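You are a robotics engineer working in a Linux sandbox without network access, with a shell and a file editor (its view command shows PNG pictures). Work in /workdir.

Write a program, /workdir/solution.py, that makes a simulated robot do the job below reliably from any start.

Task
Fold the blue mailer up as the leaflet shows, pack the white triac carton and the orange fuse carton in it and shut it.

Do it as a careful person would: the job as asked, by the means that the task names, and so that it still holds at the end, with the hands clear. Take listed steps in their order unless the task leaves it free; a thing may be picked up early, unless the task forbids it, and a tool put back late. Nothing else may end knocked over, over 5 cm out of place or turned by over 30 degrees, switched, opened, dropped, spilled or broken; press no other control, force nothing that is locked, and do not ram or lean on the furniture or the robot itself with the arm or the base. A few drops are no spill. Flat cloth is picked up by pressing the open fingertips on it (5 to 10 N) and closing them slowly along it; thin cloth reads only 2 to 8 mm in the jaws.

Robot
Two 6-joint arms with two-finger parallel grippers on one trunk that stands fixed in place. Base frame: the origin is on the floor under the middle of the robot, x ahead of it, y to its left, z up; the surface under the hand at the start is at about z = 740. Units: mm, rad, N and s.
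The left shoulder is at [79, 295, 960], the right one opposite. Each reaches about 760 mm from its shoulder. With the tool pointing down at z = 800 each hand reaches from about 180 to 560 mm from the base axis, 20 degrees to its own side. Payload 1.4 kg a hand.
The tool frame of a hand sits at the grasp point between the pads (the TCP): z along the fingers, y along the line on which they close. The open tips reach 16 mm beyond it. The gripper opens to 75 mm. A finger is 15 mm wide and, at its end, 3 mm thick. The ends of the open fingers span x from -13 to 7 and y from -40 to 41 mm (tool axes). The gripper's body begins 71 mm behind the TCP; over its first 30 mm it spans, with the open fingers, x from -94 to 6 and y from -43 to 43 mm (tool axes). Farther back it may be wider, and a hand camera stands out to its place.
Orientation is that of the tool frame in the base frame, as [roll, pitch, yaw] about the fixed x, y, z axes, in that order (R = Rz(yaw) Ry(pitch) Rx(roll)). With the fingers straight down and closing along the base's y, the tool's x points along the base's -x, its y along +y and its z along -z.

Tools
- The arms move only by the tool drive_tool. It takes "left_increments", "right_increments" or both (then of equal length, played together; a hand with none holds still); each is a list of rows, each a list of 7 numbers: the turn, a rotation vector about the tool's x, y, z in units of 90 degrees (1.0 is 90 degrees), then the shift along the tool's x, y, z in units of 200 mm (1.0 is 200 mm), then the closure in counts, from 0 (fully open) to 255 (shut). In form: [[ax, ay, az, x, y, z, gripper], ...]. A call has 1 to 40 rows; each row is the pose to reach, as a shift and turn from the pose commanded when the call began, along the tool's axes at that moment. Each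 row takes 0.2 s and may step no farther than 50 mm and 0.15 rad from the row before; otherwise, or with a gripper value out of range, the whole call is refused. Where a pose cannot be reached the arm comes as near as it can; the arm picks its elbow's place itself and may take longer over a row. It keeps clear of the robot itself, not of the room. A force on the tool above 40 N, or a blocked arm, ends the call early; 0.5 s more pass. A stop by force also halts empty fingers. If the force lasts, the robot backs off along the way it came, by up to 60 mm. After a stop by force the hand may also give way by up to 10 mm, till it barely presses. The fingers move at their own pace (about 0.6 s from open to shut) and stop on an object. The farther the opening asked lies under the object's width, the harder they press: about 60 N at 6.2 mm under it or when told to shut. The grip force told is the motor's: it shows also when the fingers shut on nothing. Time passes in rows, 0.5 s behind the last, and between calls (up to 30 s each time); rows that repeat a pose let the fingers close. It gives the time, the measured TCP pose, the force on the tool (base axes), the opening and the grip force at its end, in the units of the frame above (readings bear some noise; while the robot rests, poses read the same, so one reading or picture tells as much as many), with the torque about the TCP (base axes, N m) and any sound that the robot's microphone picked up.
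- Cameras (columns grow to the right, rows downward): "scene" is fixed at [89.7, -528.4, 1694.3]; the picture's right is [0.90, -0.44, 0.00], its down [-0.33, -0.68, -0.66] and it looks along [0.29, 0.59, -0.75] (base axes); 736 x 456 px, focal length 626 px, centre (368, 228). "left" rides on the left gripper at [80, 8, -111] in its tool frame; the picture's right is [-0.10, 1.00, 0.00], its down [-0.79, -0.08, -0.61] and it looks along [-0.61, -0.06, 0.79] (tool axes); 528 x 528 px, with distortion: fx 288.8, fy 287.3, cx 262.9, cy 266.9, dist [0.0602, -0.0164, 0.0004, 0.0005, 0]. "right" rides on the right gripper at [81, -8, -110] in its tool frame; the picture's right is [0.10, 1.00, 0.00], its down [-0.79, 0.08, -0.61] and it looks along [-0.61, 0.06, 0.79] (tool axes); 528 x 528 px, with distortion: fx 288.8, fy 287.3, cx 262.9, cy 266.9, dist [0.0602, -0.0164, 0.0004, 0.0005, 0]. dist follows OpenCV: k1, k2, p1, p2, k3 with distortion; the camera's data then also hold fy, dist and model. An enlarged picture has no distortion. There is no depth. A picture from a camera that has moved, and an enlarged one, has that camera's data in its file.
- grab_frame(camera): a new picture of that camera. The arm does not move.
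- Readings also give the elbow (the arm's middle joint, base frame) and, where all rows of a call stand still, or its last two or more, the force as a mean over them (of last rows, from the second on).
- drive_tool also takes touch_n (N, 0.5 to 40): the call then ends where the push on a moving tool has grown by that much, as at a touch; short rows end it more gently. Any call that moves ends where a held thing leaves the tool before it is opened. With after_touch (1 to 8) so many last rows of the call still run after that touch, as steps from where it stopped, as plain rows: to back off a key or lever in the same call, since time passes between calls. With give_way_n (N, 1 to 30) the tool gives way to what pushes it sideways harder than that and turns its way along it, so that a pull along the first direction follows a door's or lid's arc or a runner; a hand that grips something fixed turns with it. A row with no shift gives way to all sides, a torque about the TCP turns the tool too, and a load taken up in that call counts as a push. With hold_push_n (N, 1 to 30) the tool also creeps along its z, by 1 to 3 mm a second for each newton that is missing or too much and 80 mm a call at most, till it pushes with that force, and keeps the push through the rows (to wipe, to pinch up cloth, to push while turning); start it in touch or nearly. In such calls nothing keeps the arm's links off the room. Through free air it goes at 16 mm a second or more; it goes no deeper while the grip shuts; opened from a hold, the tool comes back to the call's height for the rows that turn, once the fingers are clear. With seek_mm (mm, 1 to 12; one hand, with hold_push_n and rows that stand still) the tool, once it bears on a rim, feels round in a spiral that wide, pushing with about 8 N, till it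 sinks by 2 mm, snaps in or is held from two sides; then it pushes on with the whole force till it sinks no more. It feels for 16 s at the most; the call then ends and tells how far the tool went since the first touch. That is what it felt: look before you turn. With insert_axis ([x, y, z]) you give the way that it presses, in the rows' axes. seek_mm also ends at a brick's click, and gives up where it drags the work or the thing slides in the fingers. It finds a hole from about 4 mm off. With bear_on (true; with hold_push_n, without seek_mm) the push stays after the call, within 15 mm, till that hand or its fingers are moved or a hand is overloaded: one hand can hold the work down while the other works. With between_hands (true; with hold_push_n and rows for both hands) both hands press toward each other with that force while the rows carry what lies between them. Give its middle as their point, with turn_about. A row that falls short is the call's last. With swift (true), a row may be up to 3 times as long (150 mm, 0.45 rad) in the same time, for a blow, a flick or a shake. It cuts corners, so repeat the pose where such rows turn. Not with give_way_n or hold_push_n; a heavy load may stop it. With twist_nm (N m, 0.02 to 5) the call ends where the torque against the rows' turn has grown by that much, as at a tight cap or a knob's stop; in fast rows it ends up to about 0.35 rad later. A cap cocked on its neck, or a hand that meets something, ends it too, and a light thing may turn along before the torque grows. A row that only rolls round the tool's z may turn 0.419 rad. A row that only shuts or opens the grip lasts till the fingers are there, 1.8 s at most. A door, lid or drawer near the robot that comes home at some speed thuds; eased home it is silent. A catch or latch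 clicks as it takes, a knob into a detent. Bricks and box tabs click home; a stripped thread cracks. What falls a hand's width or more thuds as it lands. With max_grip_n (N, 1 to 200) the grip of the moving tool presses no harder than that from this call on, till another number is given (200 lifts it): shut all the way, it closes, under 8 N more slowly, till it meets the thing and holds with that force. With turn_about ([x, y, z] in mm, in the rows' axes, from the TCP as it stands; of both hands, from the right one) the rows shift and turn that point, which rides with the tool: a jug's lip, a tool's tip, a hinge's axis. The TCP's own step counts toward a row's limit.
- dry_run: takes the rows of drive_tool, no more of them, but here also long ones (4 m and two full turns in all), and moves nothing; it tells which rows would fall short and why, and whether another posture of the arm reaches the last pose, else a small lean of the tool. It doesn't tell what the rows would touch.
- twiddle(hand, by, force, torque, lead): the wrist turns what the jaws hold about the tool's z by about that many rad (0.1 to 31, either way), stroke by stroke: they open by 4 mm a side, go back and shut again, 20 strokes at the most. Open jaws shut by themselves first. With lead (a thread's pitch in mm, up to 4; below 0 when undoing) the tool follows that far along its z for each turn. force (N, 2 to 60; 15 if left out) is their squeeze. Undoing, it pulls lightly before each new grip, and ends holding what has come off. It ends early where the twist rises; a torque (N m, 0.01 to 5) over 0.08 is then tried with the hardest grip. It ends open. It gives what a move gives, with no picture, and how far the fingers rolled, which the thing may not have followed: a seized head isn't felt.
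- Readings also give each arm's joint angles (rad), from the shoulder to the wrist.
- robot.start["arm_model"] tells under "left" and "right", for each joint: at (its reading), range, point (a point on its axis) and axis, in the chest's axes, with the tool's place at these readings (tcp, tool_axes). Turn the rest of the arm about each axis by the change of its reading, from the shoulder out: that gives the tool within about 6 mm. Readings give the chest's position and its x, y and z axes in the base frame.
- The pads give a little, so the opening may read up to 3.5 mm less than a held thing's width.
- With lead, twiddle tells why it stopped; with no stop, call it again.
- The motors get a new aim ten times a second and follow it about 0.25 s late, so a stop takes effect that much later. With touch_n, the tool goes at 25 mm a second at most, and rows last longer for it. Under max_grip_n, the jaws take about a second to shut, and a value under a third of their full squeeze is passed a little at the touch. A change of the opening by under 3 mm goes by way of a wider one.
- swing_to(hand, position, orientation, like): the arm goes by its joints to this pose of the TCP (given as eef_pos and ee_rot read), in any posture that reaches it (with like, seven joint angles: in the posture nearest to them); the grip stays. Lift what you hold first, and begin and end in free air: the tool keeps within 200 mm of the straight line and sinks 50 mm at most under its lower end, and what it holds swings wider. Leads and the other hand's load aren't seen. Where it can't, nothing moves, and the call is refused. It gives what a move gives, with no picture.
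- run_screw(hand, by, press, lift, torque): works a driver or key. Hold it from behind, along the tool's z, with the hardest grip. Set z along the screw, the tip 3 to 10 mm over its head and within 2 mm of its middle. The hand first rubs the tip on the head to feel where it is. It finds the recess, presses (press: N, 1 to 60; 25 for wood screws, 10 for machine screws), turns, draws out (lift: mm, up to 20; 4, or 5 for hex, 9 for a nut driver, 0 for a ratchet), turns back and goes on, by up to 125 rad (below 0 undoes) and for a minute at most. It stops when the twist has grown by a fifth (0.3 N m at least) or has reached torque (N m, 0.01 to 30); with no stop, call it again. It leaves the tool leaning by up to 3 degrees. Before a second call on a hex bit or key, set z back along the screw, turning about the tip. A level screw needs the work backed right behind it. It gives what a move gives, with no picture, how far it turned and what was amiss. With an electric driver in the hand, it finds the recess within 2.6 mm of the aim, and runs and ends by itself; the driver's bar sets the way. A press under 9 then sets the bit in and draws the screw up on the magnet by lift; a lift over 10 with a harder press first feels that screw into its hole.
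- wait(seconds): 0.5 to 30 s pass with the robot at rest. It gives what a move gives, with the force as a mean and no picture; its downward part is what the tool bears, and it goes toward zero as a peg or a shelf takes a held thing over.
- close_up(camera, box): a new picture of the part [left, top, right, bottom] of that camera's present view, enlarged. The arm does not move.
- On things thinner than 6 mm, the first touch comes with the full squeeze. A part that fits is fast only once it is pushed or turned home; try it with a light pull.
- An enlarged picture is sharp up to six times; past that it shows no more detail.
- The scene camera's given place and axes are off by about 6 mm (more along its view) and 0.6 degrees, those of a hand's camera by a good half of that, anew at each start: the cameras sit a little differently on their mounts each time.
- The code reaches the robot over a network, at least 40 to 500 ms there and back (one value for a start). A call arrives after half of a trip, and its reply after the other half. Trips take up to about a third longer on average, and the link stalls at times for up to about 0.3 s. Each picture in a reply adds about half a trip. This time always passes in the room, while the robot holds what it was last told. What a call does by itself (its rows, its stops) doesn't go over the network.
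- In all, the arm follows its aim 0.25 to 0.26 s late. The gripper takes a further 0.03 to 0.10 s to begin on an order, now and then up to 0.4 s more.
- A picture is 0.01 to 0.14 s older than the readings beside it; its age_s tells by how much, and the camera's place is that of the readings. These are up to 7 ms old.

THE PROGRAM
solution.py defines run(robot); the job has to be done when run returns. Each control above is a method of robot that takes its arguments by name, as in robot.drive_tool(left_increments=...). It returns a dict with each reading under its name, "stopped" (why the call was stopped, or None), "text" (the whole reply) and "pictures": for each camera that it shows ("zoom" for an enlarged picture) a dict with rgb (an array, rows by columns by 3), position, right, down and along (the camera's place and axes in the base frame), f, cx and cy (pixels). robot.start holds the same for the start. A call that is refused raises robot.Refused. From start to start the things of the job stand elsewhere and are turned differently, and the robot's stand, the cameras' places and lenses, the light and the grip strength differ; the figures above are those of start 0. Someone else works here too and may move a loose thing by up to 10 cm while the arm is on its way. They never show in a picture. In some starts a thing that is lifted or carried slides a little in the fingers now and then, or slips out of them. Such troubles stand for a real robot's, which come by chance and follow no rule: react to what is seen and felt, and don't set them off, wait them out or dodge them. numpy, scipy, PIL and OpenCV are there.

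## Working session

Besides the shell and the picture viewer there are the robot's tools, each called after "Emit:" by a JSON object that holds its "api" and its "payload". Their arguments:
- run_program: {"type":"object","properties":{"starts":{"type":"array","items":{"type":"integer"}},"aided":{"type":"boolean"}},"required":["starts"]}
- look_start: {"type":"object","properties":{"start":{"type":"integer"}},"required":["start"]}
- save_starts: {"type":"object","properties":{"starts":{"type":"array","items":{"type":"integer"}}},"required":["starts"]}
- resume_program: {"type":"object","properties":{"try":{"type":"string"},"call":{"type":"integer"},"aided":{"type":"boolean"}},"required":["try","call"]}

Start 0 reads:
time_s: 0.0
left_eef_pos: [333.2, 212.4, 952.5]
left_ee_rot: [-3.138, 0.007, 3.14]
left_ft_force: [0.3, 1.3, 0.5]
left_moment: [-0.02, -0.03, -0.05]
left_finger_gap: 75.1
left_finger_force: 0.1
left_joint angles: [0.269, 0.215, 0.0, 1.695, 1.225, 1.569, 0.267]
left_elbow: [134.1, 280.0, 1218.0]
right_eef_pos: [343.0, -503.5, 953.7]
right_ee_rot: [-3.126, 0.005, 3.138]
right_ft_force: [-0.2, 0.2, 0.8]
right_moment: [-0.03, -0.01, 0.0]
right_finger_gap: 75.1
right_finger_force: 0.0
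right_joint angles: [-0.553, 0.431, 0.0, 1.403, 1.297, 1.581, -0.548]
right_elbow: [171.1, -368.2, 1200.0]
chest position: [-0.2, -0.1, 960.1]
chest axes: [[1.0, 0.0, 0.0], [0.0, 1.0, 0.0], [0.0, 0.0, 1.0]]
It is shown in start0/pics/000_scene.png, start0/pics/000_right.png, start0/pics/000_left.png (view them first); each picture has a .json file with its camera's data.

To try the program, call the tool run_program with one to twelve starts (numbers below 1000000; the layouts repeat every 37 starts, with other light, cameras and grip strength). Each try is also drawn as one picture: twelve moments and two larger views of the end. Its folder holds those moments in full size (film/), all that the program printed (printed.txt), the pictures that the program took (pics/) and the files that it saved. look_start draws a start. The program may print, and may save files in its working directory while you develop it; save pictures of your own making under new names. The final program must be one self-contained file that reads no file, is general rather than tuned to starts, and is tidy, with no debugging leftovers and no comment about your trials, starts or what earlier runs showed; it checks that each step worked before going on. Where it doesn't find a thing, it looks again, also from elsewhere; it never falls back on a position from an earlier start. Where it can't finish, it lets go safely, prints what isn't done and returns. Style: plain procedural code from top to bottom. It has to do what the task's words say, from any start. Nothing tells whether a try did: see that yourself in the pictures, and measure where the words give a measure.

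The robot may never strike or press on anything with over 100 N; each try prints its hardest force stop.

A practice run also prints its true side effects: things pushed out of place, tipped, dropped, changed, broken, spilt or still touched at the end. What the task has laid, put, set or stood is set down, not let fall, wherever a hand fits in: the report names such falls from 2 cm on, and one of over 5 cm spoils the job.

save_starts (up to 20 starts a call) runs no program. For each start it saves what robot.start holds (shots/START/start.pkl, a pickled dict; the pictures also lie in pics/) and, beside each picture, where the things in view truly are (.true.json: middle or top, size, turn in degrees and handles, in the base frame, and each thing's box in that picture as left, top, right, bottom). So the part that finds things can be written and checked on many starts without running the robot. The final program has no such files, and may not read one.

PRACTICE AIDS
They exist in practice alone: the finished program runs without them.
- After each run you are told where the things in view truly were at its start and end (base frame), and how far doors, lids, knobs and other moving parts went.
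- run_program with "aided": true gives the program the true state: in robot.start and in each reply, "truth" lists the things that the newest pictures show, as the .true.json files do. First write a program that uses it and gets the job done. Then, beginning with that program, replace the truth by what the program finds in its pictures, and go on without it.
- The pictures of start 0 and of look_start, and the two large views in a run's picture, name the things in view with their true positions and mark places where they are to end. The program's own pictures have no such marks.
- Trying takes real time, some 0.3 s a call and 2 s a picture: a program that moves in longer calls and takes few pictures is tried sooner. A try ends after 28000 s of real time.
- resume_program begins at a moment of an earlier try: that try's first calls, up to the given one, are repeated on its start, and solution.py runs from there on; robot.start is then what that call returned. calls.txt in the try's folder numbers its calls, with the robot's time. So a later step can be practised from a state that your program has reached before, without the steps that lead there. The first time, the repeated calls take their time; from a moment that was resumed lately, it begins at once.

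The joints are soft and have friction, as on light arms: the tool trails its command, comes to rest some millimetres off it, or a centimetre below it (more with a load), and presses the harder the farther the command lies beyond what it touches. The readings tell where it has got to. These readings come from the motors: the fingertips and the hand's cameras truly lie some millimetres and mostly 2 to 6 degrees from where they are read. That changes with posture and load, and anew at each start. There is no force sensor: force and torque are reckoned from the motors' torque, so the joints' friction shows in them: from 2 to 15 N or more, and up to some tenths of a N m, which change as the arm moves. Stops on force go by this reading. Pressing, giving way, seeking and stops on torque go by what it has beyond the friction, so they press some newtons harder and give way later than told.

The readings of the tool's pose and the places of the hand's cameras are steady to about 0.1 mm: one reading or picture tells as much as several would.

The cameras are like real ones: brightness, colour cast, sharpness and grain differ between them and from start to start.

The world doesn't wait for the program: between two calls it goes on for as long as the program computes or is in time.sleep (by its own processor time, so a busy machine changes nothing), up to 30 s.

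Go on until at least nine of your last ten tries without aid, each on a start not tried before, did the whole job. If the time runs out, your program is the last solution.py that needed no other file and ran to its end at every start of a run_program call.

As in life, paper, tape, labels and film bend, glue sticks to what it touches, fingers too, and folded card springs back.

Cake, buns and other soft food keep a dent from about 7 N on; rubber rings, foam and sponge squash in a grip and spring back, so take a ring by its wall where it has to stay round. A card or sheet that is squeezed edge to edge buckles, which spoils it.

```bash
cd /workdir; ls -laR . | head -50; cat start0/pics/*.json; nproc; free -g; python3 -V
```

```text
.:
total 16
drwxr-xr-x  4 agent agent 4096 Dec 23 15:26 .
drwxr-xr-x 22 root  root  4096 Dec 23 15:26 ..
drwxr-xr-x  2 agent agent 4096 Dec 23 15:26 pics
drwxr-xr-x  3 agent agent 4096 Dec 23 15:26 start0

./pics:
total 8
drwxr-xr-x 2 agent agent 4096 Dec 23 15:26 .
drwxr-xr-x 4 agent agent 4096 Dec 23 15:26 ..

./start0:
total 12
drwxr-xr-x 3 agent agent 4096 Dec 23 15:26 .
drwxr-xr-x 4 agent agent 4096 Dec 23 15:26 ..
drwxr-xr-x 2 agent agent 4096 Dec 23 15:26 pics

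./start0/pics:
total 1280
drwxr-xr-x 2 agent agent   4096 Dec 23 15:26 .
drwxr-xr-x 3 agent agent   4096 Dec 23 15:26 ..
-rw-r--r-- 1 agent agent    276 Jan  1  1970 000_left.json
-rw-r--r-- 1 agent agent 337949 Jan  1  1970 000_left.png
-rw-r--r-- 1 agent agent    274 Jan  1  1970 000_right.json
-rw-r--r-- 1 agent agent 403091 Jan  1  1970 000_right.png
-rw-r--r-- 1 agent agent    195 Jan  1  1970 000_scene.json
-rw-r--r-- 1 agent agent 544488 Jan  1  1970 000_scene.png
{"position": [251.4, 220.6, 1062.9], "right": [0.0995, 0.9951, -0.0014], "down": [0.7829, -0.0775, 0.6174], "along": [0.6142, -0.0626, -0.7867], "f": 288.8, "cx": 262.9, "cy": 266.9, "fy": 287.3, "dist": [0.0602, -0.0164, 0.0004, 0.0005, 0], "model": "radial", "age_s": 0.036}{"position": [261.6, -509.0, 1064.1], "right": [-0.093, 0.9955, -0.0156], "down": [0.7846, 0.0829, 0.6144], "along": [0.6129, 0.045, -0.7889], "f": 288.8, "cx": 262.9, "cy": 266.9, "fy": 287.3, "dist": [0.0602, -0.0164, 0.0004, 0.0005, 0], "model": "radial", "age_s": 0.023}{"position": [89.7, -528.4, 1694.3], "right": [0.8996, -0.4368, 0.0], "down": [-0.3293, -0.6781, -0.6571], "along": [0.287, 0.5911, -0.7538], "f": 626.4, "cx": 368.0, "cy": 228.0, "age_s": 0.101}2
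               total        used        free      shared  buff/cache   available
Mem:               3           0           3           0           0           3
Swap:              0           0           0
Python 3.13.15
```

View /workdir/start0/pics/000_scene.png

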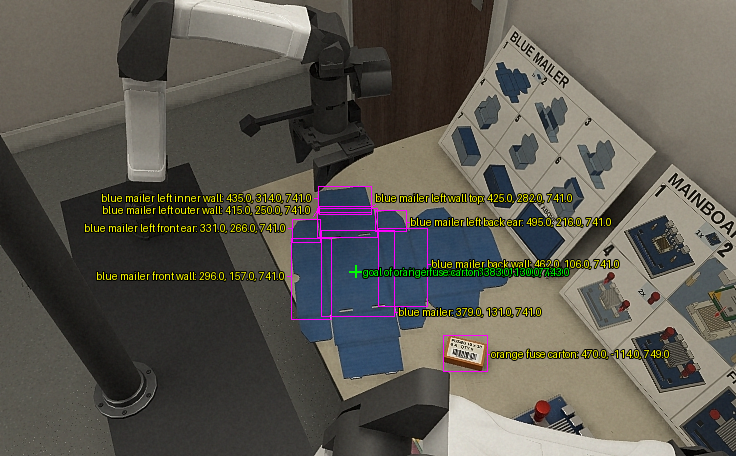

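View /workdir/start0/pics/000_right.png

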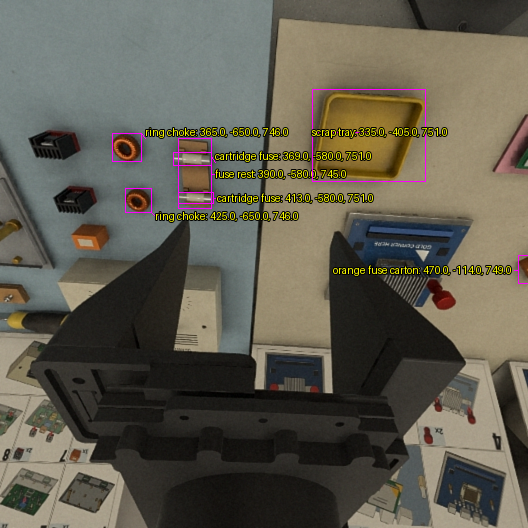

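View /workdir/start0/pics/000_left.png

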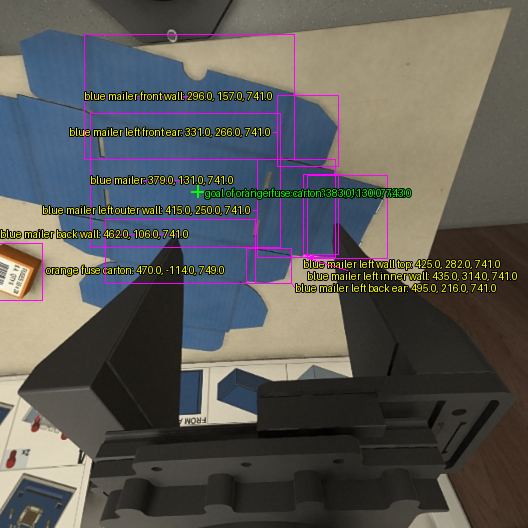

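Emit:
{"api": "save_starts", "payload": {"starts": [0,1,2,3,4,5,6,7,8,9,10,11,12,13,14,15,16,17,18,19]}}

```text
shots/0: start.pkl, pics/000_scene.true.json, pics/000_right.true.json, pics/000_left.true.json
shots/1: start.pkl, pics/000_scene.true.json, pics/000_right.true.json, pics/000_left.true.json
shots/2: start.pkl, pics/000_scene.true.json, pics/000_right.true.json, pics/000_left.true.json
shots/3: start.pkl, pics/000_scene.true.json, pics/000_right.true.json, pics/000_left.true.json
shots/4: start.pkl, pics/000_scene.true.json, pics/000_right.true.json, pics/000_left.true.json
shots/5: start.pkl, pics/000_scene.true.json, pics/000_right.true.json, pics/000_left.true.json
shots/6: start.pkl, pics/000_scene.true.json, pics/000_right.true.json, pics/000_left.true.json
shots/7: start.pkl, pics/000_scene.true.json, pics/000_right.true.json, pics/000_left.true.json
shots/8: start.pkl, pics/000_scene.true.json, pics/000_right.true.json, pics/000_left.true.json
shots/9: start.pkl, pics/000_scene.true.json, pics/000_right.true.json, pics/000_left.true.json
shots/10: start.pkl, pics/000_scene.true.json, pics/000_right.true.json, pics/000_left.true.json
shots/11: start.pkl, pics/000_scene.true.json, pics/000_right.true.json, pics/000_left.true.json
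shots/12: start.pkl, pics/000_scene.true.json, pics/000_right.true.json, pics/000_left.true.json
shots/13: start.pkl, pics/000_scene.true.json, pics/000_right.true.json, pics/000_left.true.json
shots/14: start.pkl, pics/000_scene.true.json, pics/000_right.true.json, pics/000_left.true.json
shots/15: start.pkl, pics/000_scene.true.json, pics/000_right.true.json, pics/000_left.true.json
shots/16: start.pkl, pics/000_scene.true.json, pics/000_right.true.json, pics/000_left.true.json
shots/17: start.pkl, pics/000_scene.true.json, pics/000_right.true.json, pics/000_left.true.json
shots/18: start.pkl, pics/000_scene.true.json, pics/000_right.true.json, pics/000_left.true.json
shots/19: start.pkl, pics/000_scene.true.json, pics/000_right.true.json, pics/000_left.true.json
```

```bash
cd /workdir; cat > solution.py <<'EOF'
import pickle, numpy as np
from PIL import Image
def run(robot):
    s = robot.start
    for k,v in s.items():
        if k not in ('pictures',): print(k, repr(v)[:6000])
    print([m for m in dir(robot)])
    for i,b in enumerate([[430,15,670,260],[480,25,600,145],[440,100,560,220],[540,80,660,200],[480,140,600,260],[280,175,520,390]]):
        r = robot.close_up(camera='scene', box=b)
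        print(r['text'])
        Image.fromarray(r['pictures']['zoom']['rgb']).save('z%d.png'%i)
EOF
```

```text
(no output)
```

Emit:
{"api": "run_program", "payload": {"starts": [0], "aided": true}}

```text
start 0: the program ran to its end; ended at 2 s after 6 calls; force stops 0; side effects: none; picture: runs/002_start0/film.png
truly, at the start (base frame, mm): blue mailer middle [379.0, 131.0, 741.0], turned -107.0 degrees; blue mailer inside top [383.0, 130.0, 743.0], turned -107.0 degrees; orange fuse carton middle [470.0, -114.0, 749.0], turned -42.0 degrees; blue mailer left front ear middle [331.0, 266.0, 741.0], turned to -0.0 degrees (shut 90.0, open 0.0); cartridge fuse middle [369.0, -580.0, 751.0], turned -90.0 degrees; blue mailer front wall middle [296.0, 157.0, 741.0], turned to 0.0 degrees (shut 90.0, open 0.0); cartridge fuse middle [413.0, -580.0, 751.0], turned -90.0 degrees; fuse rest middle [390.0, -580.0, 745.0], turned -90.0 degrees; scrap tray middle [335.0, -405.0, 751.0], turned -90.0 degrees; blue mailer left outer wall middle [415.0, 250.0, 741.0], turned to -0.0 degrees (shut 90.0, open 0.0); blue mailer left wall top middle [425.0, 282.0, 741.0], turned to 0.0 degrees (shut 90.0, open 0.0); ring choke middle [365.0, -650.0, 746.0], turned -90.0 degrees; blue mailer left inner wall middle [435.0, 314.0, 741.0], turned to 0.0 degrees (shut 90.0, open 0.0); blue mailer left back ear middle [495.0, 216.0, 741.0], turned to 0.0 degrees (shut 90.0, open 0.0); ring choke middle [425.0, -650.0, 746.0], turned -90.0 degrees; blue mailer back wall middle [462.0, 106.0, 741.0], turned to -0.0 degrees (shut 90.0, open 0.0)
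truly, at the end (base frame, mm): blue mailer middle [379.0, 131.0, 741.0], turned -107.0 degrees; blue mailer inside top [383.0, 130.0, 743.0], turned -107.0 degrees; orange fuse carton middle [470.0, -114.0, 749.0], turned -42.0 degrees; blue mailer left front ear middle [331.0, 266.0, 741.0], turned to -0.0 degrees (shut 90.0, open 0.0); cartridge fuse middle [369.0, -580.0, 751.0], turned -90.0 degrees; blue mailer front wall middle [296.0, 157.0, 741.0], turned to 0.0 degrees (shut 90.0, open 0.0); cartridge fuse middle [413.0, -580.0, 751.0], turned -90.0 degrees; fuse rest middle [390.0, -580.0, 745.0], turned -90.0 degrees; scrap tray middle [335.0, -405.0, 751.0], turned -90.0 degrees; blue mailer left outer wall middle [415.0, 250.0, 741.0], turned to -0.0 degrees (shut 90.0, open 0.0); blue mailer left wall top middle [425.0, 282.0, 741.0], turned to 0.0 degrees (shut 90.0, open 0.0); ring choke middle [365.0, -650.0, 746.0], turned -90.0 degrees; blue mailer left inner wall middle [435.0, 314.0, 741.0], turned to 0.0 degrees (shut 90.0, open 0.0); blue mailer left back ear middle [495.0, 216.0, 741.0], turned to 0.0 degrees (shut 90.0, open 0.0); ring choke middle [425.0, -650.0, 746.0], turned -90.0 degrees; blue mailer back wall middle [462.0, 106.0, 741.0], turned to -0.0 degrees (shut 90.0, open 0.0)
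truly, parts that move: blue mailer left front ear turns from 90 (shut) to 0 (open) degrees: -0 at the start, -0 to -0 on the way, -0 at the end; blue mailer front wall turns from 90 (shut) to 0 (open) degrees: 0 at the start, 0 to 0 on the way, 0 at the end; blue mailer left outer wall turns from 90 (shut) to 0 (open) degrees: -0 at the start, -0 to -0 on the way, -0 at the end; blue mailer left wall top turns from 90 (shut) to 0 (open) degrees: 0 at the start, 0 to 0 on the way, 0 at the end; blue mailer left inner wall turns from 90 (shut) to 0 (open) degrees: 0 at the start, 0 to 0 on the way, 0 at the end; blue mailer left back ear turns from 90 (shut) to 0 (open) degrees: 0 at the start, 0 to 0 on the way, 0 at the end; blue mailer back wall turns from 90 (shut) to 0 (open) degrees: -0 at the start, -0 to -0 on the way, -0 at the end
46.0], 'size': [26.0, 25.0, 13.0], 'yaw': -90.0, 'tilt': 0, 'foot_top_z': [740.0, 753.0]}, {'name': 'blue mailer back wall', 'centre': [462.0, 106.0, 741.0], 'moves': 'turns', 'axis': [-0.29, -0.96, 0.0], 'pivot': [433.0, 115.0, 741.0], 'now': -0.0, 'shut_open': [90.0, 0.0]}]
arm_model {'left': {'at': [0.26913, 0.21485, 0.0, 1.69437, 1.22557, 1.5694, 0.26756], 'range': [[-2.58309, 3.01942], [-1.53589, 2.05949], [0.0, 0.0], [0.03491, 3.05433], [-1.53589, 1.53589], [0.03491, 3.10669], [-2.05949, 2.05949]], 'point': [[60.0, 300.0, -40.9], [79.3, 294.7, 0.0], [79.3, 294.7, 0.0], [133.6, 279.7, 257.9], [375.5, 212.9, 233.2], [414.1, 202.3, 159.5], [376.2, 212.7, 123.9]], 'axis': [[0.0, 0.0, -1.0], [0.2659, 0.964, 0.0], [0.0, 0.0, 0.0], [0.2659, 0.964, 0.0], [0.2659, 0.964, 0.0], [0.964, -0.2659, 0.0068], [-0.0062, 0.0032, 1.0]], 'slides': [False, False, False, False, False, False, False], 'tcp': [333.1, 212.4, -7.4], 'tool_axes': [[-1.0, 0.0016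, -0.0062], [0.0017, 1.0, -0.0032], [0.0062, -0.0032, -1.0]]}, 'right': {'at': [-0.5524, 0.4304, 0.0, 1.40307, 1.29626, 1.58179, -0.54821], 'range': [[-2.58309, 3.01942], [-1.53589, 2.05949], [0.0, 0.0], [0.03491, 3.05433], [-1.53589, 1.53589], [0.03491, 3.10669], [-2.05949, 2.05949]], 'point': [[60.0, -300.0, -40.9], [77.0, -310.5, 0.0], [77.0, -310.5, 0.0], [170.8, -368.3, 239.9], [385.5, -500.6, 234.3], [419.8, -521.8, 160.8], [386.4, -501.6, 125.0]], 'axis': [[0.0, 0.0, 1.0], [0.5247, 0.8513, 0.0], [0.0, 0.0, 0.0], [0.5247, 0.8513, 0.0], [0.5247, 0.8513, 0.0], [-0.8512, 0.5247, -0.012], [0.0044, -0.0157, -0.9999]], 'slides': [False, False, False, False, False, False, False], 'tcp': [342.9, -503.5, -6.2], 'tool_axes': [[-1.0, 0.0042, -0.0045], [0.0043, 0.9999, -0.0157], [0.0044, -0.0157, -0.9999]]}}
['Refused', '__class__', '__delattr__', '__dict__', '__dir__', '__doc__', '__eq__', '__firstlineno__', '__format__', '__ge__', '__getattr__', '__getattribute__', '__getstate__', '__gt__', '__hash__', '__init__', '__init_subclass__', '__le__', '__lt__', '__module__', '__ne__', '__new__', '__reduce__', '__reduce_ex__', '__repr__', '__setattr__', '__sizeof__', '__static_attributes__', '__str__', '__subclasshook__', '__weakref__', '_answer', '_n', 'start']
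1.86 times; it has an f, cx and cy of its own
3.80 times; it has an f, cx and cy of its own
3.80 times; it has an f, cx and cy of its own
3.80 times; it has an f, cx and cy of its own
3.80 times; it has an f, cx and cy of its own
2.12 times; it has an f, cx and cy of its own
```

```bash
cd /workdir; ls -R runs; cat runs/002_start0/printed.txt | cut -c1-3000; cat shots/0/pics/000_scene.true.json
```

```text
runs:
002_start0

runs/002_start0:
calls.txt
film
film.png
pics
printed.txt
solution.py
z0.png
z1.png
z2.png
z3.png
z4.png
z5.png

runs/002_start0/film:
00_0s.png
01_0s.png
02_0s.png
03_0s.png
04_0s.png
05_0s.png
06_2s.png
07_2s.png
08_2s.png
09_2s.png
10_2s.png
11_2s.png

runs/002_start0/pics:
000_left.json
000_left.png
000_right.json
000_right.png
000_scene.json
000_scene.png
001_zoom.json
001_zoom.png
002_zoom.json
002_zoom.png
003_zoom.json
003_zoom.png
004_zoom.json
004_zoom.png
005_zoom.json
005_zoom.png
006_zoom.json
006_zoom.png
stopped None
text 'time_s: 0.0\nleft_eef_pos: [333.2, 212.4, 952.5]\nleft_ee_rot: [-3.138, 0.007, 3.14]\nleft_ft_force: [0.3, 1.3, 0.5]\nleft_moment: [-0.02, -0.03, -0.05]\nleft_finger_gap: 75.1\nleft_finger_force: 0.1\nleft_joint angles: [0.269, 0.215, 0.0, 1.695, 1.225, 1.569, 0.267]\nleft_elbow: [134.1, 280.0, 1218.0]\nright_eef_pos: [343.0, -503.5, 953.7]\nright_ee_rot: [-3.126, 0.005, 3.138]\nright_ft_force: [-0.2, 0.2, 0.8]\nright_moment: [-0.03, -0.01, 0.0]\nright_finger_gap: 75.1\nright_finger_force: 0.0\nright_joint angles: [-0.553, 0.431, 0.0, 1.403, 1.297, 1.581, -0.548]\nright_elbow: [171.1, -368.2, 1200.0]\nchest position: [-0.2, -0.1, 960.1]\nchest axes: [[1.0, 0.0, 0.0], [0.0, 1.0, 0.0], [0.0, 0.0, 1.0]]'
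time_s 0.0
left_eef_pos [333.2, 212.4, 952.5]
left_ee_rot [-3.138, 0.007, 3.14]
left_ft_force [0.3, 1.3, 0.5]
left_moment [-0.02, -0.03, -0.05]
left_finger_gap 75.1
left_finger_force 0.1
left_joint angles [0.269, 0.215, 0.0, 1.695, 1.225, 1.569, 0.267]
left_elbow [134.1, 280.0, 1218.0]
right_eef_pos [343.0, -503.5, 953.7]
right_ee_rot [-3.126, 0.005, 3.138]
right_ft_force [-0.2, 0.2, 0.8]
right_moment [-0.03, -0.01, 0.0]
right_finger_gap 75.1
right_finger_force 0.0
right_joint angles [-0.553, 0.431, 0.0, 1.403, 1.297, 1.581, -0.548]
right_elbow [171.1, -368.2, 1200.0]
chest position [-0.2, -0.1, 960.1]
chest axes [[1.0, 0.0, 0.0], [0.0, 1.0, 0.0], [0.0, 0.0, 1.0]]
truth [{'name': 'blue mailer', 'centre': [379.0, 131.0, 741.0], 'size': [186.0, 113.0, 3.0], 'yaw': -107.0, 'tilt': 0, 'foot_top_z': [740.0, 743.0]}, {'name': 'blue mailer inside', 'top': [383.0, 130.0, 743.0], 'size': [142.0, 86.0], 'yaw': -107.0}, {'name': 'orange fuse carton', 'centre': [470.0, -114.0, 749.0], 'size': [66.0, 44.0, 18.0], 'yaw': -42.0, 'tilt': 0, 'foot_top_z': [740.0, 758.0]}, {'name': 'blue mailer left front ear', 'centre': [331.0, 266.0, 741.0], 'handles': [[340.0, 284.0, 741.0]], 'moves': 'turns', 'axis': [0.96, -0.29, 0.0], 'pivot': [321.0, 243.0, 741.0], 'now': -0.0, 'shut_open': [90.0, 0.0]}, {'name': 'cartridge fuse', 'centre': [369.0, -580.0, 751.0], 'size': [38.0, 10.0, 10.0], 'yaw': -90.0, 'tilt': 6, 'foot_top_z': [745.0, 756.0]}, {'name': 'blue mailer front wall', 'centre': [296.0, 157.0, 741.0], 'moves': 'turns', 'axis': [0.29, 0.96, 0.0], 'pivot': [325.0, 148.0, 741.0], 'now': 0.0, 'shut_open': [90.0, 0.0]}, {'name': 'cartridge fuse', 'centre': [413.0, -580.0, 751.0], 'size': [38.0, 10.0, 10.0], 'yaw': -90.0, 'tilt': 6, 'foot_top_z': [745.0, 756.0]}, {'name': 'fuse rest', 'centre':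 [390.0, -580.0, 745.0], 'size': [30.0, 75.0, 10.0], 'yaw': -90.0, 'tilt': 0, 'foot_top_z': [740.0, 750.0]}, {'name': 'scrap tray', 'centre': [335.0, -405.0, 751.0], 'size': [90.0, 75.0, 22.0], 'yaw': -90.0, 'tilt': 0, 'foot_top_z': [740.0, 762.0]}, {'name': 'blue mailer left outer wall', 'centre': [415.0, 250.0, 741.0], 'moves': 'turns', 'axis': [0.96, -0.29, 0.0], 'pivot': [406.0, 221.0, 741.0], 'now': -0.0, 'shut_open': [90.0, 0.0]}, {'name': 'blue mailer left wall top', 'centre': [425.0, 282.0, 741.0], 'moves': 'turns', 'axis': [0.96, -0.29, 0.0], 'pivot': [424.0, 279.0, 741.0], 'now': 0.0, 'shut_open': [90.0, 0.0]}, {'name': 'ring choke', 'centre': [365.0, -650.0, 746.0], 'size': [26.0, 25.0, 13.0], 'yaw': -90.0, 'tilt': 0, 'foot_top_z': [740.0, 753.0]}, {'name': 'blue mailer left inner wall', 'centre': [435.0, 314.0, 741.0], 'handles': [[442.0, 335.0, 741.0]], 'moves': 'turns', 'axis': [0.96, -0.29, 0.0], 'pivot': [426.0, 285.0, 741.0], 'now': 0.0, 'shut_open': [90.0, 0.0]}, {'name': 'blue mailer left back ear', 'centre': [495.0, 216.0, 741.0], 'handles': [[497.0, 236.0, 741.0]], 'moves': 'turns', 'axis': [0.96, -0.29, 0.0], 'pivot': [489.0, 192.0, 741.0], 'now': 0.0, 'shut_open': [90.0, 0.0]}, {'name': 'ring choke', 'centre': [425.0, -650.0, 746.0], 'size': [26.0, 25.0, 13.0], 'yaw': -90.0, 'tilt': 0, 'foot_top_z': [740.0, 753.0]}, {'name': 'blue mailer back wall', 'centre': [462.0, 106.0, 741.0], 'moves': 'turns', 'axis': [-0.29, -0.96, 0.0], 'pivot': [433.0, 115.0, 741.0], 'now': -0.0, 'shut_open': [90.0, 0.0]}]
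arm_model {'left': {'at': [0.26913, 0.21485, 0.0, 1.69437, 1.22557, 1.5694, 0.26756], 'range': [[-2.58309, 3.01942], [-1.53589, 2.05949], [0.0, 0.0], [0.03491, 3.05433], [-1.53589, 1.53589], [0.03491, 3.10669], [-2.05949, 2.05949]], 'point': [[60.0, 300.0, -40.9], [79.3, 294.7, 0.0], [79.3, 294.7, 0.0], [133.6, 279.7, 257.9], [375.5, 212.9, 233.2], [414.1, 202.3, 159.5], [376.2, 212.7, 123.9]], 'axis': [[0.0, 0.0, -1.0], [0.2659, 0.964, 0.0], [0.0, 0.0, 0.0], [0.2659, 0.964, 0.0], [0.2659, 0.964, 0.0], [0.964, -0.2659, 0.0068], [-0.0062, 0.0032, 1.0]], 'slides': [False, False, False, False, False, False, False], 'tcp': [333.1, 212.4, -7.4], 'tool_axes': [[-1.0, 0.0016, -0.0062], [0.0017, 1.0, -0.0032], [0.0062, -0.0032, -1.0]]}, 'right': {'at': [-0.5524, 0.4304, 0.0, 1.40307, 1.29626, 1.58179, -0.54821], 'range': [[-2.58309, 3.01942], [-1.53589, 2.05949], [0.0, 0.0], [0.03491, 3.05433], [-1.53589, 1.53589], [0.03491, 3.10669], [-2.05949, 2.05949]], 'point': [[60.0, -300.0, -40.9], [77.0, -310.5, 0.0], [77.0, -310.5, 0.0], [170.8, -368.3, 239.9], [385.5, -500.6, 234.3], [419.8, -521.8, 160.8], [386.4, -501.6, 125.0]], 'axis': [[0.0, 0.0, 1.0], [0.5247, 0.8513, 0.0], [0.0, 0.0, 0.0], [0.5247, 0.8513, 0.0], [0.5247, 0.8513, 0.0], [-0.8512, 0.5247, -0.012], [0.0044, -0.0157, -0.9999]], 'slides': [False, False, False, False, False, False, False], 'tcp': [342.9, -503.5, -6.2], 'tool_axes': [[-1.0, 0.0042, -0.0045], [0.0043, 0.9999, -0.0157], [0.0044, -0.0157, -0.9999]]}}
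['Refused', '__class__', '__delattr__', '__dict__', '__dir__', '__doc__', '__eq__', '__firstlineno__', '__format__', '__ge__', '__getattr__', '__getattribute__', '__getstate__', '__gt__', '__hash__', '__init__', '__init_subclass__', '__le__', '__lt__', '__module__', '__ne__', '__new__', '__reduce__', '__reduce_ex__', '__repr__', '__setattr__', '__sizeof__', '__static_attributes__', '__str__', '__subclasshook__', '__weakref__', '_answer', '_n', 'start']
1.86 times; it has an f, cx and cy of its own
3.80 times; it has an f, cx and cy of its own
3.80 times; it has an f, cx and cy of its own
3.80 times; it has an f, cx and cy of its own
3.80 times; it has an f, cx and cy of its own
2.12 times; it has an f, cx and cy of its own
{"time_s": 0.0, "things": [{"name": "blue mailer", "centre": [379.0, 131.0, 741.0], "size": [186.0, 113.0, 3.0], "yaw": -107.0, "tilt": 0, "foot_top_z": [740.0, 743.0], "box": [321, 230, 394, 316]}, {"name": "blue mailer inside", "top": [383.0, 130.0, 743.0], "size": [142.0, 86.0], "yaw": -107.0}, {"name": "orange fuse carton", "centre": [470.0, -114.0, 749.0], "size": [66.0, 44.0, 18.0], "yaw": -42.0, "tilt": 0, "foot_top_z": [740.0, 758.0], "box": [443, 335, 487, 371]}, {"name": "blue mailer left front ear", "centre": [331.0, 266.0, 741.0], "handles": [[340.0, 284.0, 741.0]], "moves": "turns", "axis": [0.96, -0.29, 0.0], "pivot": [321.0, 243.0, 741.0], "now": -0.0, "shut_open": [90.0, 0.0], "box": [292, 219, 320, 242]}, {"name": "cartridge fuse", "centre": [369.0, -580.0, 751.0], "size": [38.0, 10.0, 10.0], "yaw": -90.0, "tilt": 6, "foot_top_z": [745.0, 756.0]}, {"name": "blue mailer front wall", "centre": [296.0, 157.0, 741.0], "moves": "turns", "axis": [0.29, 0.96, 0.0], "pivot": [325.0, 148.0, 741.0], "now": 0.0, "shut_open": [90.0, 0.0], "box": [291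, 238, 331, 319]}, {"name": "cartridge fuse", "centre": [413.0, -580.0, 751.0], "size": [38.0, 10.0, 10.0], "yaw": -90.0, "tilt": 6, "foot_top_z": [745.0, 756.0]}, {"name": "fuse rest", "centre": [390.0, -580.0, 745.0], "size": [30.0, 75.0, 10.0], "yaw": -90.0, "tilt": 0, "foot_top_z": [740.0, 750.0]}, {"name": "scrap tray", "centre": [335.0, -405.0, 751.0], "size": [90.0, 75.0, 22.0], "yaw": -90.0, "tilt": 0, "foot_top_z": [740.0, 762.0]}, {"name": "blue mailer left outer wall", "centre": [415.0, 250.0, 741.0], "moves": "turns", "axis": [0.96, -0.29, 0.0], "pivot": [406.0, 221.0, 741.0], "now": -0.0, "shut_open": [90.0, 0.0], "box": [317, 208, 377, 237]}, {"name": "blue mailer left wall top", "centre": [425.0, 282.0, 741.0], "moves": "turns", "axis": [0.96, -0.29, 0.0], "pivot": [424.0, 279.0, 741.0], "now": 0.0, "shut_open": [90.0, 0.0], "box": [319, 206, 371, 214]}, {"name": "ring choke", "centre": [365.0, -650.0, 746.0], "size": [26.0, 25.0, 13.0], "yaw": -90.0, "tilt": 0, "foot_top_z": [740.0, 753.0]}, {"name": "blue mailer left inner wall", "centre": [435.0, 314.0, 741.0], "handles": [[442.0, 335.0, 741.0]], "moves": "turns", "axis": [0.96, -0.29, 0.0], "pivot": [426.0, 285.0, 741.0], "now": 0.0, "shut_open": [90.0, 0.0], "box": [318, 186, 371, 212]}, {"name": "blue mailer left back ear", "centre": [495.0, 216.0, 741.0], "handles": [[497.0, 236.0, 741.0]], "moves": "turns", "axis": [0.96, -0.29, 0.0], "pivot": [489.0, 192.0, 741.0], "now": 0.0, "shut_open": [90.0, 0.0], "box": [375, 210, 406, 231]}, {"name": "ring choke", "centre": [425.0, -650.0, 746.0], "size": [26.0, 25.0, 13.0], "yaw": -90.0, "tilt": 0, "foot_top_z": [740.0, 753.0]}, {"name": "blue mailer back wall", "centre": [462.0, 106.0, 741.0], "moves": "turns", "axis": [-0.29, -0.96, 0.0], "pivot": [433.0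, 115.0, 741.0], "now": -0.0, "shut_open": [90.0, 0.0], "box": [378, 228, 427, 306]}]}
```

View /workdir/runs/002_start0/z0.png

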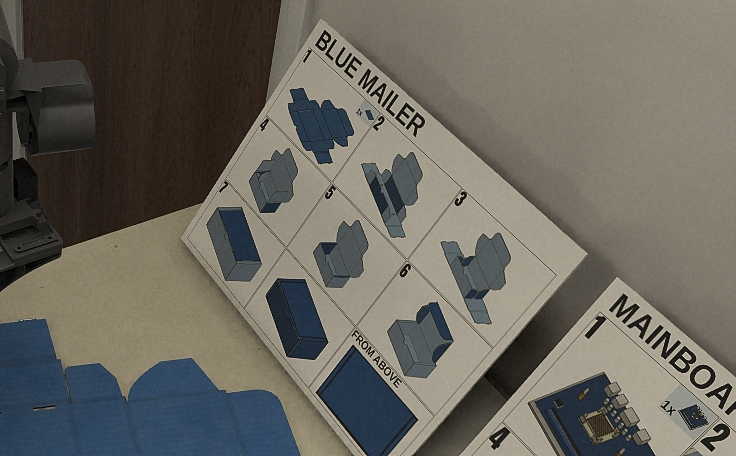

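View /workdir/runs/002_start0/z5.png

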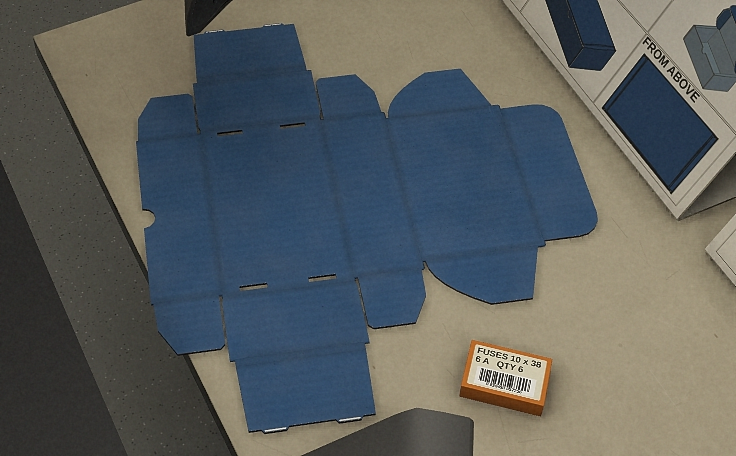

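View /workdir/runs/002_start0/film.png

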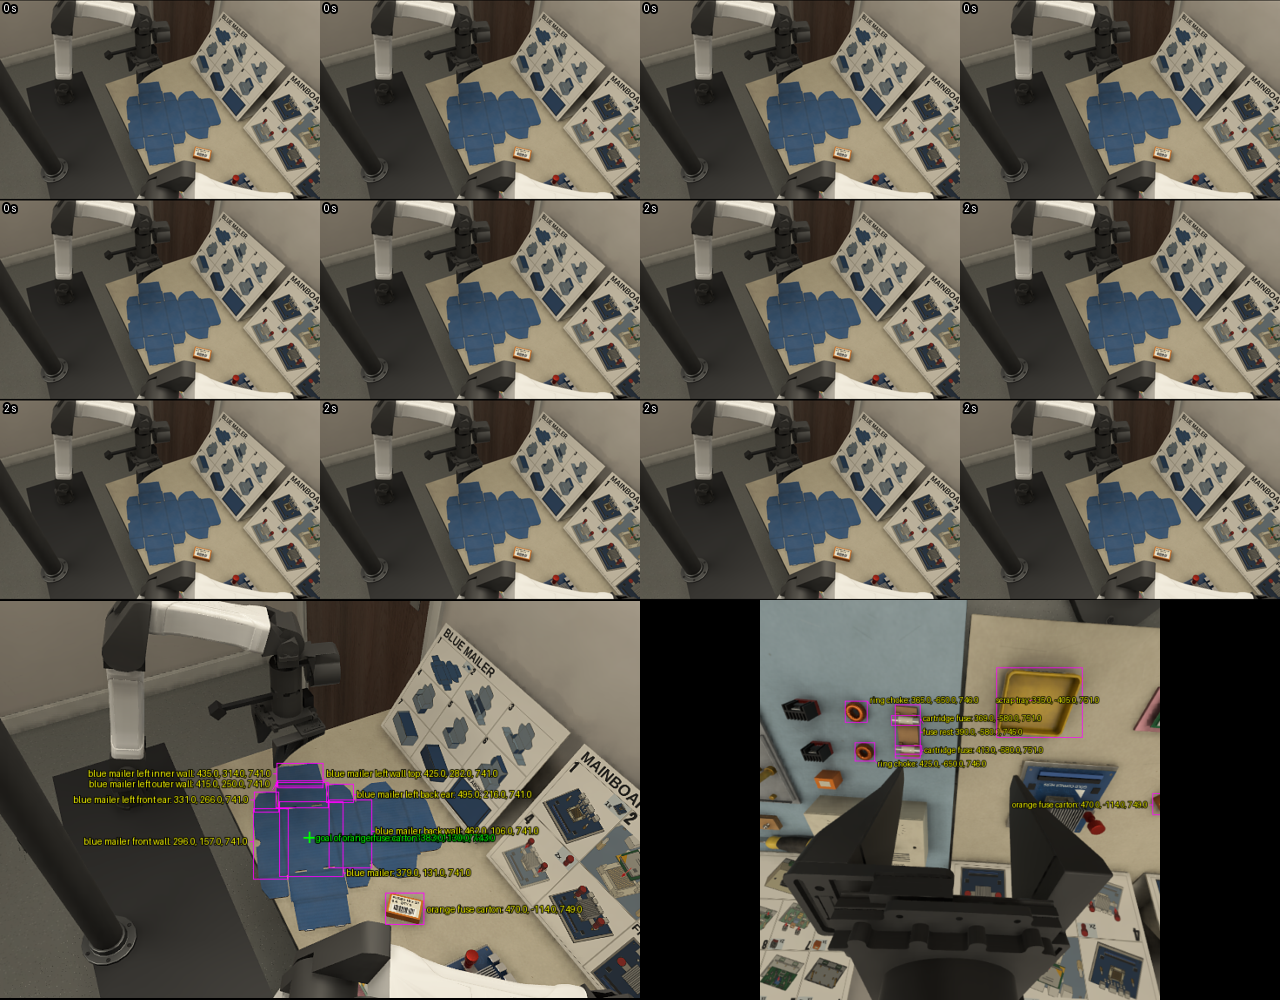

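```bash
cd /workdir; cat > mont.py <<'EOF'
import sys
from PIL import Image, ImageDraw
def mont(files,out,cols=3,scale=1.0,labels=None):
    ims=[Image.open(f).convert('RGB') if isinstance(f,str) else f for f in files]
    ims=[i.resize((int(i.width*scale),int(i.height*scale)),Image.LANCZOS) for i in ims]
    w=max(i.width for i in ims);h=max(i.height for i in ims)
    rows=(len(ims)+cols-1)//cols
    M=Image.new('RGB',(w*cols,h*rows))
    for k,i in enumerate(ims):
        M.paste(i,((k%cols)*w,(k//cols)*h))
        l=labels[k] if labels else (files[k] if isinstance(files[k],str) else str(k))
        ImageDraw.Draw(M).text(((k%cols)*w+3,(k//cols)*h+3),l[-40:],fill=(255,255,0))
    M.save(out)
if __name__=='__main__':
    mont(sys.argv[4:],sys.argv[1],int(sys.argv[2]),float(sys.argv[3]))
EOF
python3 mont.py /tmp/m1.png 3 0.8 $(for i in 0 1 2 3 4 5 6 7 8 9 10 11; do echo shots/$i/pics/000_scene.png; done)
python3 mont.py /tmp/m2.png 2 1 runs/002_start0/z[1-4].png
python3 - <<'EOF'
import pickle
for i in range(20):
    s=pickle.load(open(f'/workdir/shots/{i}/start.pkl','rb'))
    import json
    T={}
    for c in ['scene','left','right']:
        for t in json.load(open(f'/workdir/shots/{i}/pics/000_{c}.true.json'))['things']:
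            T[t['name']]=t
    print(i,s['left_eef_pos'],s['right_eef_pos'],s['chest position'], s['pictures']['scene']['position'])
    for n in ['blue mailer','blue mailer inside','white triac carton','orange fuse carton']:
        if n in T: print('   ',n,T[n].get('centre'),T[n]['size'],T[n]['yaw'],T[n].get('foot_top_z'))
EOF
```

```text
0 [333.2, 212.4, 952.5] [343.0, -503.5, 953.7] [-0.2, -0.1, 960.1] [  89.7 -528.4 1694.3]
    blue mailer [379.0, 131.0, 741.0] [186.0, 113.0, 3.0] -107.0 [740.0, 743.0]
    blue mailer inside None [142.0, 86.0] -107.0 None
    orange fuse carton [470.0, -114.0, 749.0] [66.0, 44.0, 18.0] -42.0 [740.0, 758.0]
1 [359.4, 474.1, 950.9] [321.3, -228.2, 952.1] [0.1, 0.0, 960.1] [ 240.1  364.1 1753.1]
    blue mailer [400.0, 34.0, 741.0] [186.0, 113.0, 3.0] -110.0 [740.0, 743.0]
    blue mailer inside None [142.0, 86.0] -110.0 None
    white triac carton [378.0, -233.0, 749.0] [75.0, 48.0, 18.0] -153.0 [740.0, 758.0]
    orange fuse carton [561.0, -236.0, 749.0] [66.0, 44.0, 18.0] -49.0 [740.0, 758.0]
2 [275.0, 447.0, 1020.0] [353.4, -227.5, 952.4] [-0.0, -0.1, 959.9] [-380.9 -778.  2040.2]
    blue mailer [368.0, 98.0, 741.0] [186.0, 113.0, 3.0] -85.0 [740.0, 743.0]
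    blue mailer inside None [142.0, 86.0] -85.0 None
    white triac carton [603.0, -196.0, 749.0] [75.0, 48.0, 18.0] 68.0 [740.0, 758.0]
    orange fuse carton [418.0, -261.0, 749.0] [66.0, 44.0, 18.0] 35.0 [740.0, 758.0]
3 [310.6, 118.7, 993.3] [295.8, -559.2, 953.8] [-0.0, -0.1, 960.1] [ -132.7 -1044.   2200.6]
    blue mailer [392.0, 69.0, 741.0] [186.0, 113.0, 3.0] -108.0 [740.0, 743.0]
    blue mailer inside None [142.0, 86.0] -108.0 None
    white triac carton [323.0, -235.0, 749.0] [75.0, 48.0, 18.0] -163.0 [740.0, 758.0]
    orange fuse carton [423.0, -233.0, 749.0] [66.0, 44.0, 18.0] 35.0 [740.0, 758.0]
4 [316.1, 96.4, 951.8] [319.1, -536.7, 953.8] [0.1, -0.1, 960.0] [ 211.2  743.8 1817.5]
    blue mailer [475.0, 79.0, 741.0] [186.0, 113.0, 3.0] -51.0 [740.0, 743.0]
    blue mailer inside None [142.0, 86.0] -51.0 None
    white triac carton [632.0, -191.0, 749.0] [75.0, 48.0, 18.0] 2.0 [740.0, 758.0]
    orange fuse carton [458.0, -148.0, 749.0] [66.0, 44.0, 18.0] 18.0 [740.0, 758.0]
5 [346.7, 237.0, 1006.8] [300.5, -400.4, 980.3] [0.0, 0.0, 959.8] [  13.4 1142.5 2086.2]
    blue mailer [368.0, 197.0, 741.0] [186.0, 113.0, 3.0] -80.0 [740.0, 743.0]
    blue mailer inside None [142.0, 86.0] -80.0 None
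    white triac carton [314.0, -40.0, 749.0] [75.0, 48.0, 18.0] 117.0 [740.0, 758.0]
    orange fuse carton [589.0, 28.0, 749.0] [66.0, 44.0, 18.0] -171.0 [740.0, 758.0]
6 [292.9, 165.1, 1000.6] [286.1, -431.8, 1016.6] [0.2, 0.1, 960.2] [  83.5 -490.  1612.5]
    blue mailer [362.0, 169.0, 741.0] [186.0, 113.0, 3.0] -89.0 [740.0, 743.0]
    blue mailer inside None [142.0, 86.0] -89.0 None
    white triac carton [530.0, -71.0, 749.0] [75.0, 48.0, 18.0] -101.0 [740.0, 758.0]
    orange fuse carton [431.0, -131.0, 749.0] [66.0, 44.0, 18.0] -103.0 [740.0, 758.0]
7 [333.5, 214.0, 952.0] [371.8, -452.7, 952.3] [0.1, 0.2, 959.8] [ -27.7 -509.3 1577.2]
    blue mailer [334.0, 206.0, 741.0] [186.0, 113.0, 3.0] -95.0 [740.0, 743.0]
    blue mailer inside None [142.0, 86.0] -95.0 None
    white triac carton [323.0, -107.0, 749.0] [75.0, 48.0, 18.0] -31.0 [740.0, 758.0]
    orange fuse carton [479.0, -70.0, 749.0] [66.0, 44.0, 18.0] 49.0 [740.0, 758.0]
8 [370.9, 455.5, 951.4] [285.0, -173.7, 991.9] [-0.1, -0.1, 960.0] [ 254.6 -666.7 1403.3]
    blue mailer [296.0, 40.0, 741.0] [186.0, 113.0, 3.0] -97.0 [740.0, 743.0]
    blue mailer inside None [142.0, 86.0] -97.0 None
    white triac carton [394.0, -252.0, 749.0] [75.0, 48.0, 18.0] -95.0 [740.0, 758.0]
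    orange fuse carton [291.0, -244.0, 749.0] [66.0, 44.0, 18.0] 77.0 [740.0, 758.0]
9 [314.6, 108.1, 952.8] [323.9, -525.5, 953.0] [0.0, 0.1, 960.0] [  43.2 -738.2 1953.8]
    blue mailer [396.0, 77.0, 741.0] [186.0, 113.0, 3.0] -65.0 [740.0, 743.0]
    blue mailer inside None [142.0, 86.0] -65.0 None
    white triac carton [496.0, -202.0, 749.0] [75.0, 48.0, 18.0] 170.0 [740.0, 758.0]
    orange fuse carton [618.0, -65.0, 749.0] [66.0, 44.0, 18.0] 93.0 [740.0, 758.0]
10 [318.8, 95.8, 952.7] [323.4, -526.0, 953.0] [-0.1, -0.1, 960.0] [-162.2  666.1 2278.8]
    blue mailer [403.0, 125.0, 741.0] [186.0, 113.0, 3.0] -101.0 [740.0, 743.0]
    blue mailer inside None [142.0, 86.0] -101.0 None
    white triac carton [602.0, -236.0, 749.0] [75.0, 48.0, 18.0] -163.0 [740.0, 758.0]
    orange fuse carton [494.0, -170.0, 749.0] [66.0, 44.0, 18.0] 103.0 [740.0, 758.0]
11 [357.4, 476.5, 952.0] [236.2, -491.3, 1004.1] [0.1, 0.0, 960.1] [ 135.2  436.8 1745.8]
    blue mailer [490.0, 36.0, 741.0] [186.0, 113.0, 3.0] -123.0 [740.0, 743.0]
    blue mailer inside None [142.0, 86.0] -123.0 None
    white triac carton [525.0, -308.0, 749.0] [75.0, 48.0, 18.0] 157.0 [740.0, 758.0]
    orange fuse carton [621.0, -211.0, 749.0] [66.0, 44.0, 18.0] -34.0 [740.0, 758.0]
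12 [326.1, 227.6, 1006.9] [292.3, -420.1, 950.7] [-0.0, -0.1, 960.0] [-105.4 -701.  1822.5]
    blue mailer [373.0, 213.0, 741.0] [186.0, 113.0, 3.0] -107.0 [740.0, 743.0]
    blue mailer inside None [142.0, 86.0] -107.0 None
    white triac carton [450.0, -176.0, 749.0] [75.0, 48.0, 18.0] -105.0 [740.0, 758.0]
    orange fuse carton [554.0, -33.0, 749.0] [66.0, 44.0, 18.0] -46.0 [740.0, 758.0]
13 [351.1, 181.8, 952.4] [341.8, -505.5, 953.1] [0.0, -0.1, 960.0] [  38.9 -771.5 1905.7]
    blue mailer [394.0, 131.0, 741.0] [186.0, 113.0, 3.0] -93.0 [740.0, 743.0]
    blue mailer inside None [142.0, 86.0] -93.0 None
    white triac carton [532.0, -106.0, 749.0] [75.0, 48.0, 18.0] 108.0 [740.0, 758.0]
    orange fuse carton [369.0, -143.0, 749.0] [66.0, 44.0, 18.0] -178.0 [740.0, 758.0]
14 [318.9, 230.9, 952.1] [296.9, -402.5, 950.5] [0.1, 0.2, 960.2] [  -8.3 -427.3 1607.9]
    blue mailer [353.0, 217.0, 741.0] [186.0, 113.0, 3.0] -89.0 [740.0, 743.0]
    blue mailer inside None [142.0, 86.0] -89.0 None
    white triac carton [314.0, -62.0, 749.0] [75.0, 48.0, 18.0] -84.0 [740.0, 758.0]
    orange fuse carton [563.0, -55.0, 749.0] [66.0, 44.0, 18.0] 113.0 [740.0, 758.0]
15 [317.7, 98.2, 952.4] [316.5, -533.6, 951.7] [0.1, 0.1, 959.8] [-184.7  735.8 2206.9]
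    blue mailer [395.0, 89.0, 741.0] [186.0, 113.0, 3.0] -86.0 [740.0, 743.0]
    blue mailer inside None [142.0, 86.0] -86.0 None
    white triac carton [431.0, -225.0, 749.0] [75.0, 48.0, 18.0] -122.0 [740.0, 758.0]
    orange fuse carton [676.0, -140.0, 749.0] [66.0, 44.0, 18.0] 146.0 [740.0, 758.0]
16 [324.2, 225.0, 951.3] [286.5, -426.6, 952.9] [-0.1, -0.1, 960.0] [ -108.4 -1010.   2124.8]
    blue mailer [344.0, 189.0, 741.0] [186.0, 113.0, 3.0] -91.0 [740.0, 743.0]
    blue mailer inside None [142.0, 86.0] -91.0 None
    white triac carton [406.0, -176.0, 749.0] [75.0, 48.0, 18.0] -93.0 [740.0, 758.0]
    orange fuse carton [537.0, -52.0, 749.0] [66.0, 44.0, 18.0] 33.0 [740.0, 758.0]
17 [307.8, 127.2, 951.9] [303.5, -546.0, 952.8] [0.2, 0.2, 960.2] [ 214.1 -619.4 1634.1]
    blue mailer [445.0, 59.0, 741.0] [186.0, 113.0, 3.0] -83.0 [740.0, 743.0]
    blue mailer inside None [142.0, 86.0] -83.0 None
    white triac carton [737.0, -190.0, 749.0] [75.0, 48.0, 18.0] -68.0 [740.0, 758.0]
    orange fuse carton [563.0, -239.0, 749.0] [66.0, 44.0, 18.0] 164.0 [740.0, 758.0]
18 [316.2, 103.3, 975.3] [322.1, -532.9, 953.6] [0.1, 0.1, 960.1] [ 352.8  681.6 1380.5]
    blue mailer [444.0, 114.0, 741.0] [186.0, 113.0, 3.0] -94.0 [740.0, 743.0]
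    blue mailer inside None [142.0, 86.0] -94.0 None
    white triac carton [422.0, -176.0, 749.0] [75.0, 48.0, 18.0] -90.0 [740.0, 758.0]
    orange fuse carton [607.0, -224.0, 749.0] [66.0, 44.0, 18.0] -84.0 [740.0, 758.0]
19 [343.9, 264.1, 951.8] [358.6, -474.9, 950.3] [-0.1, -0.1, 960.1] [  25.3 -465.1 1646. ]
    blue mailer [389.0, 195.0, 741.0] [186.0, 113.0, 3.0] -80.0 [740.0, 743.0]
    blue mailer inside None [142.0, 86.0] -80.0 None
    white triac carton [512.0, -124.0, 749.0] [75.0, 48.0, 18.0] 123.0 [740.0, 758.0]
    orange fuse carton [358.0, -125.0, 749.0] [66.0, 44.0, 18.0] -51.0 [740.0, 758.0]
```

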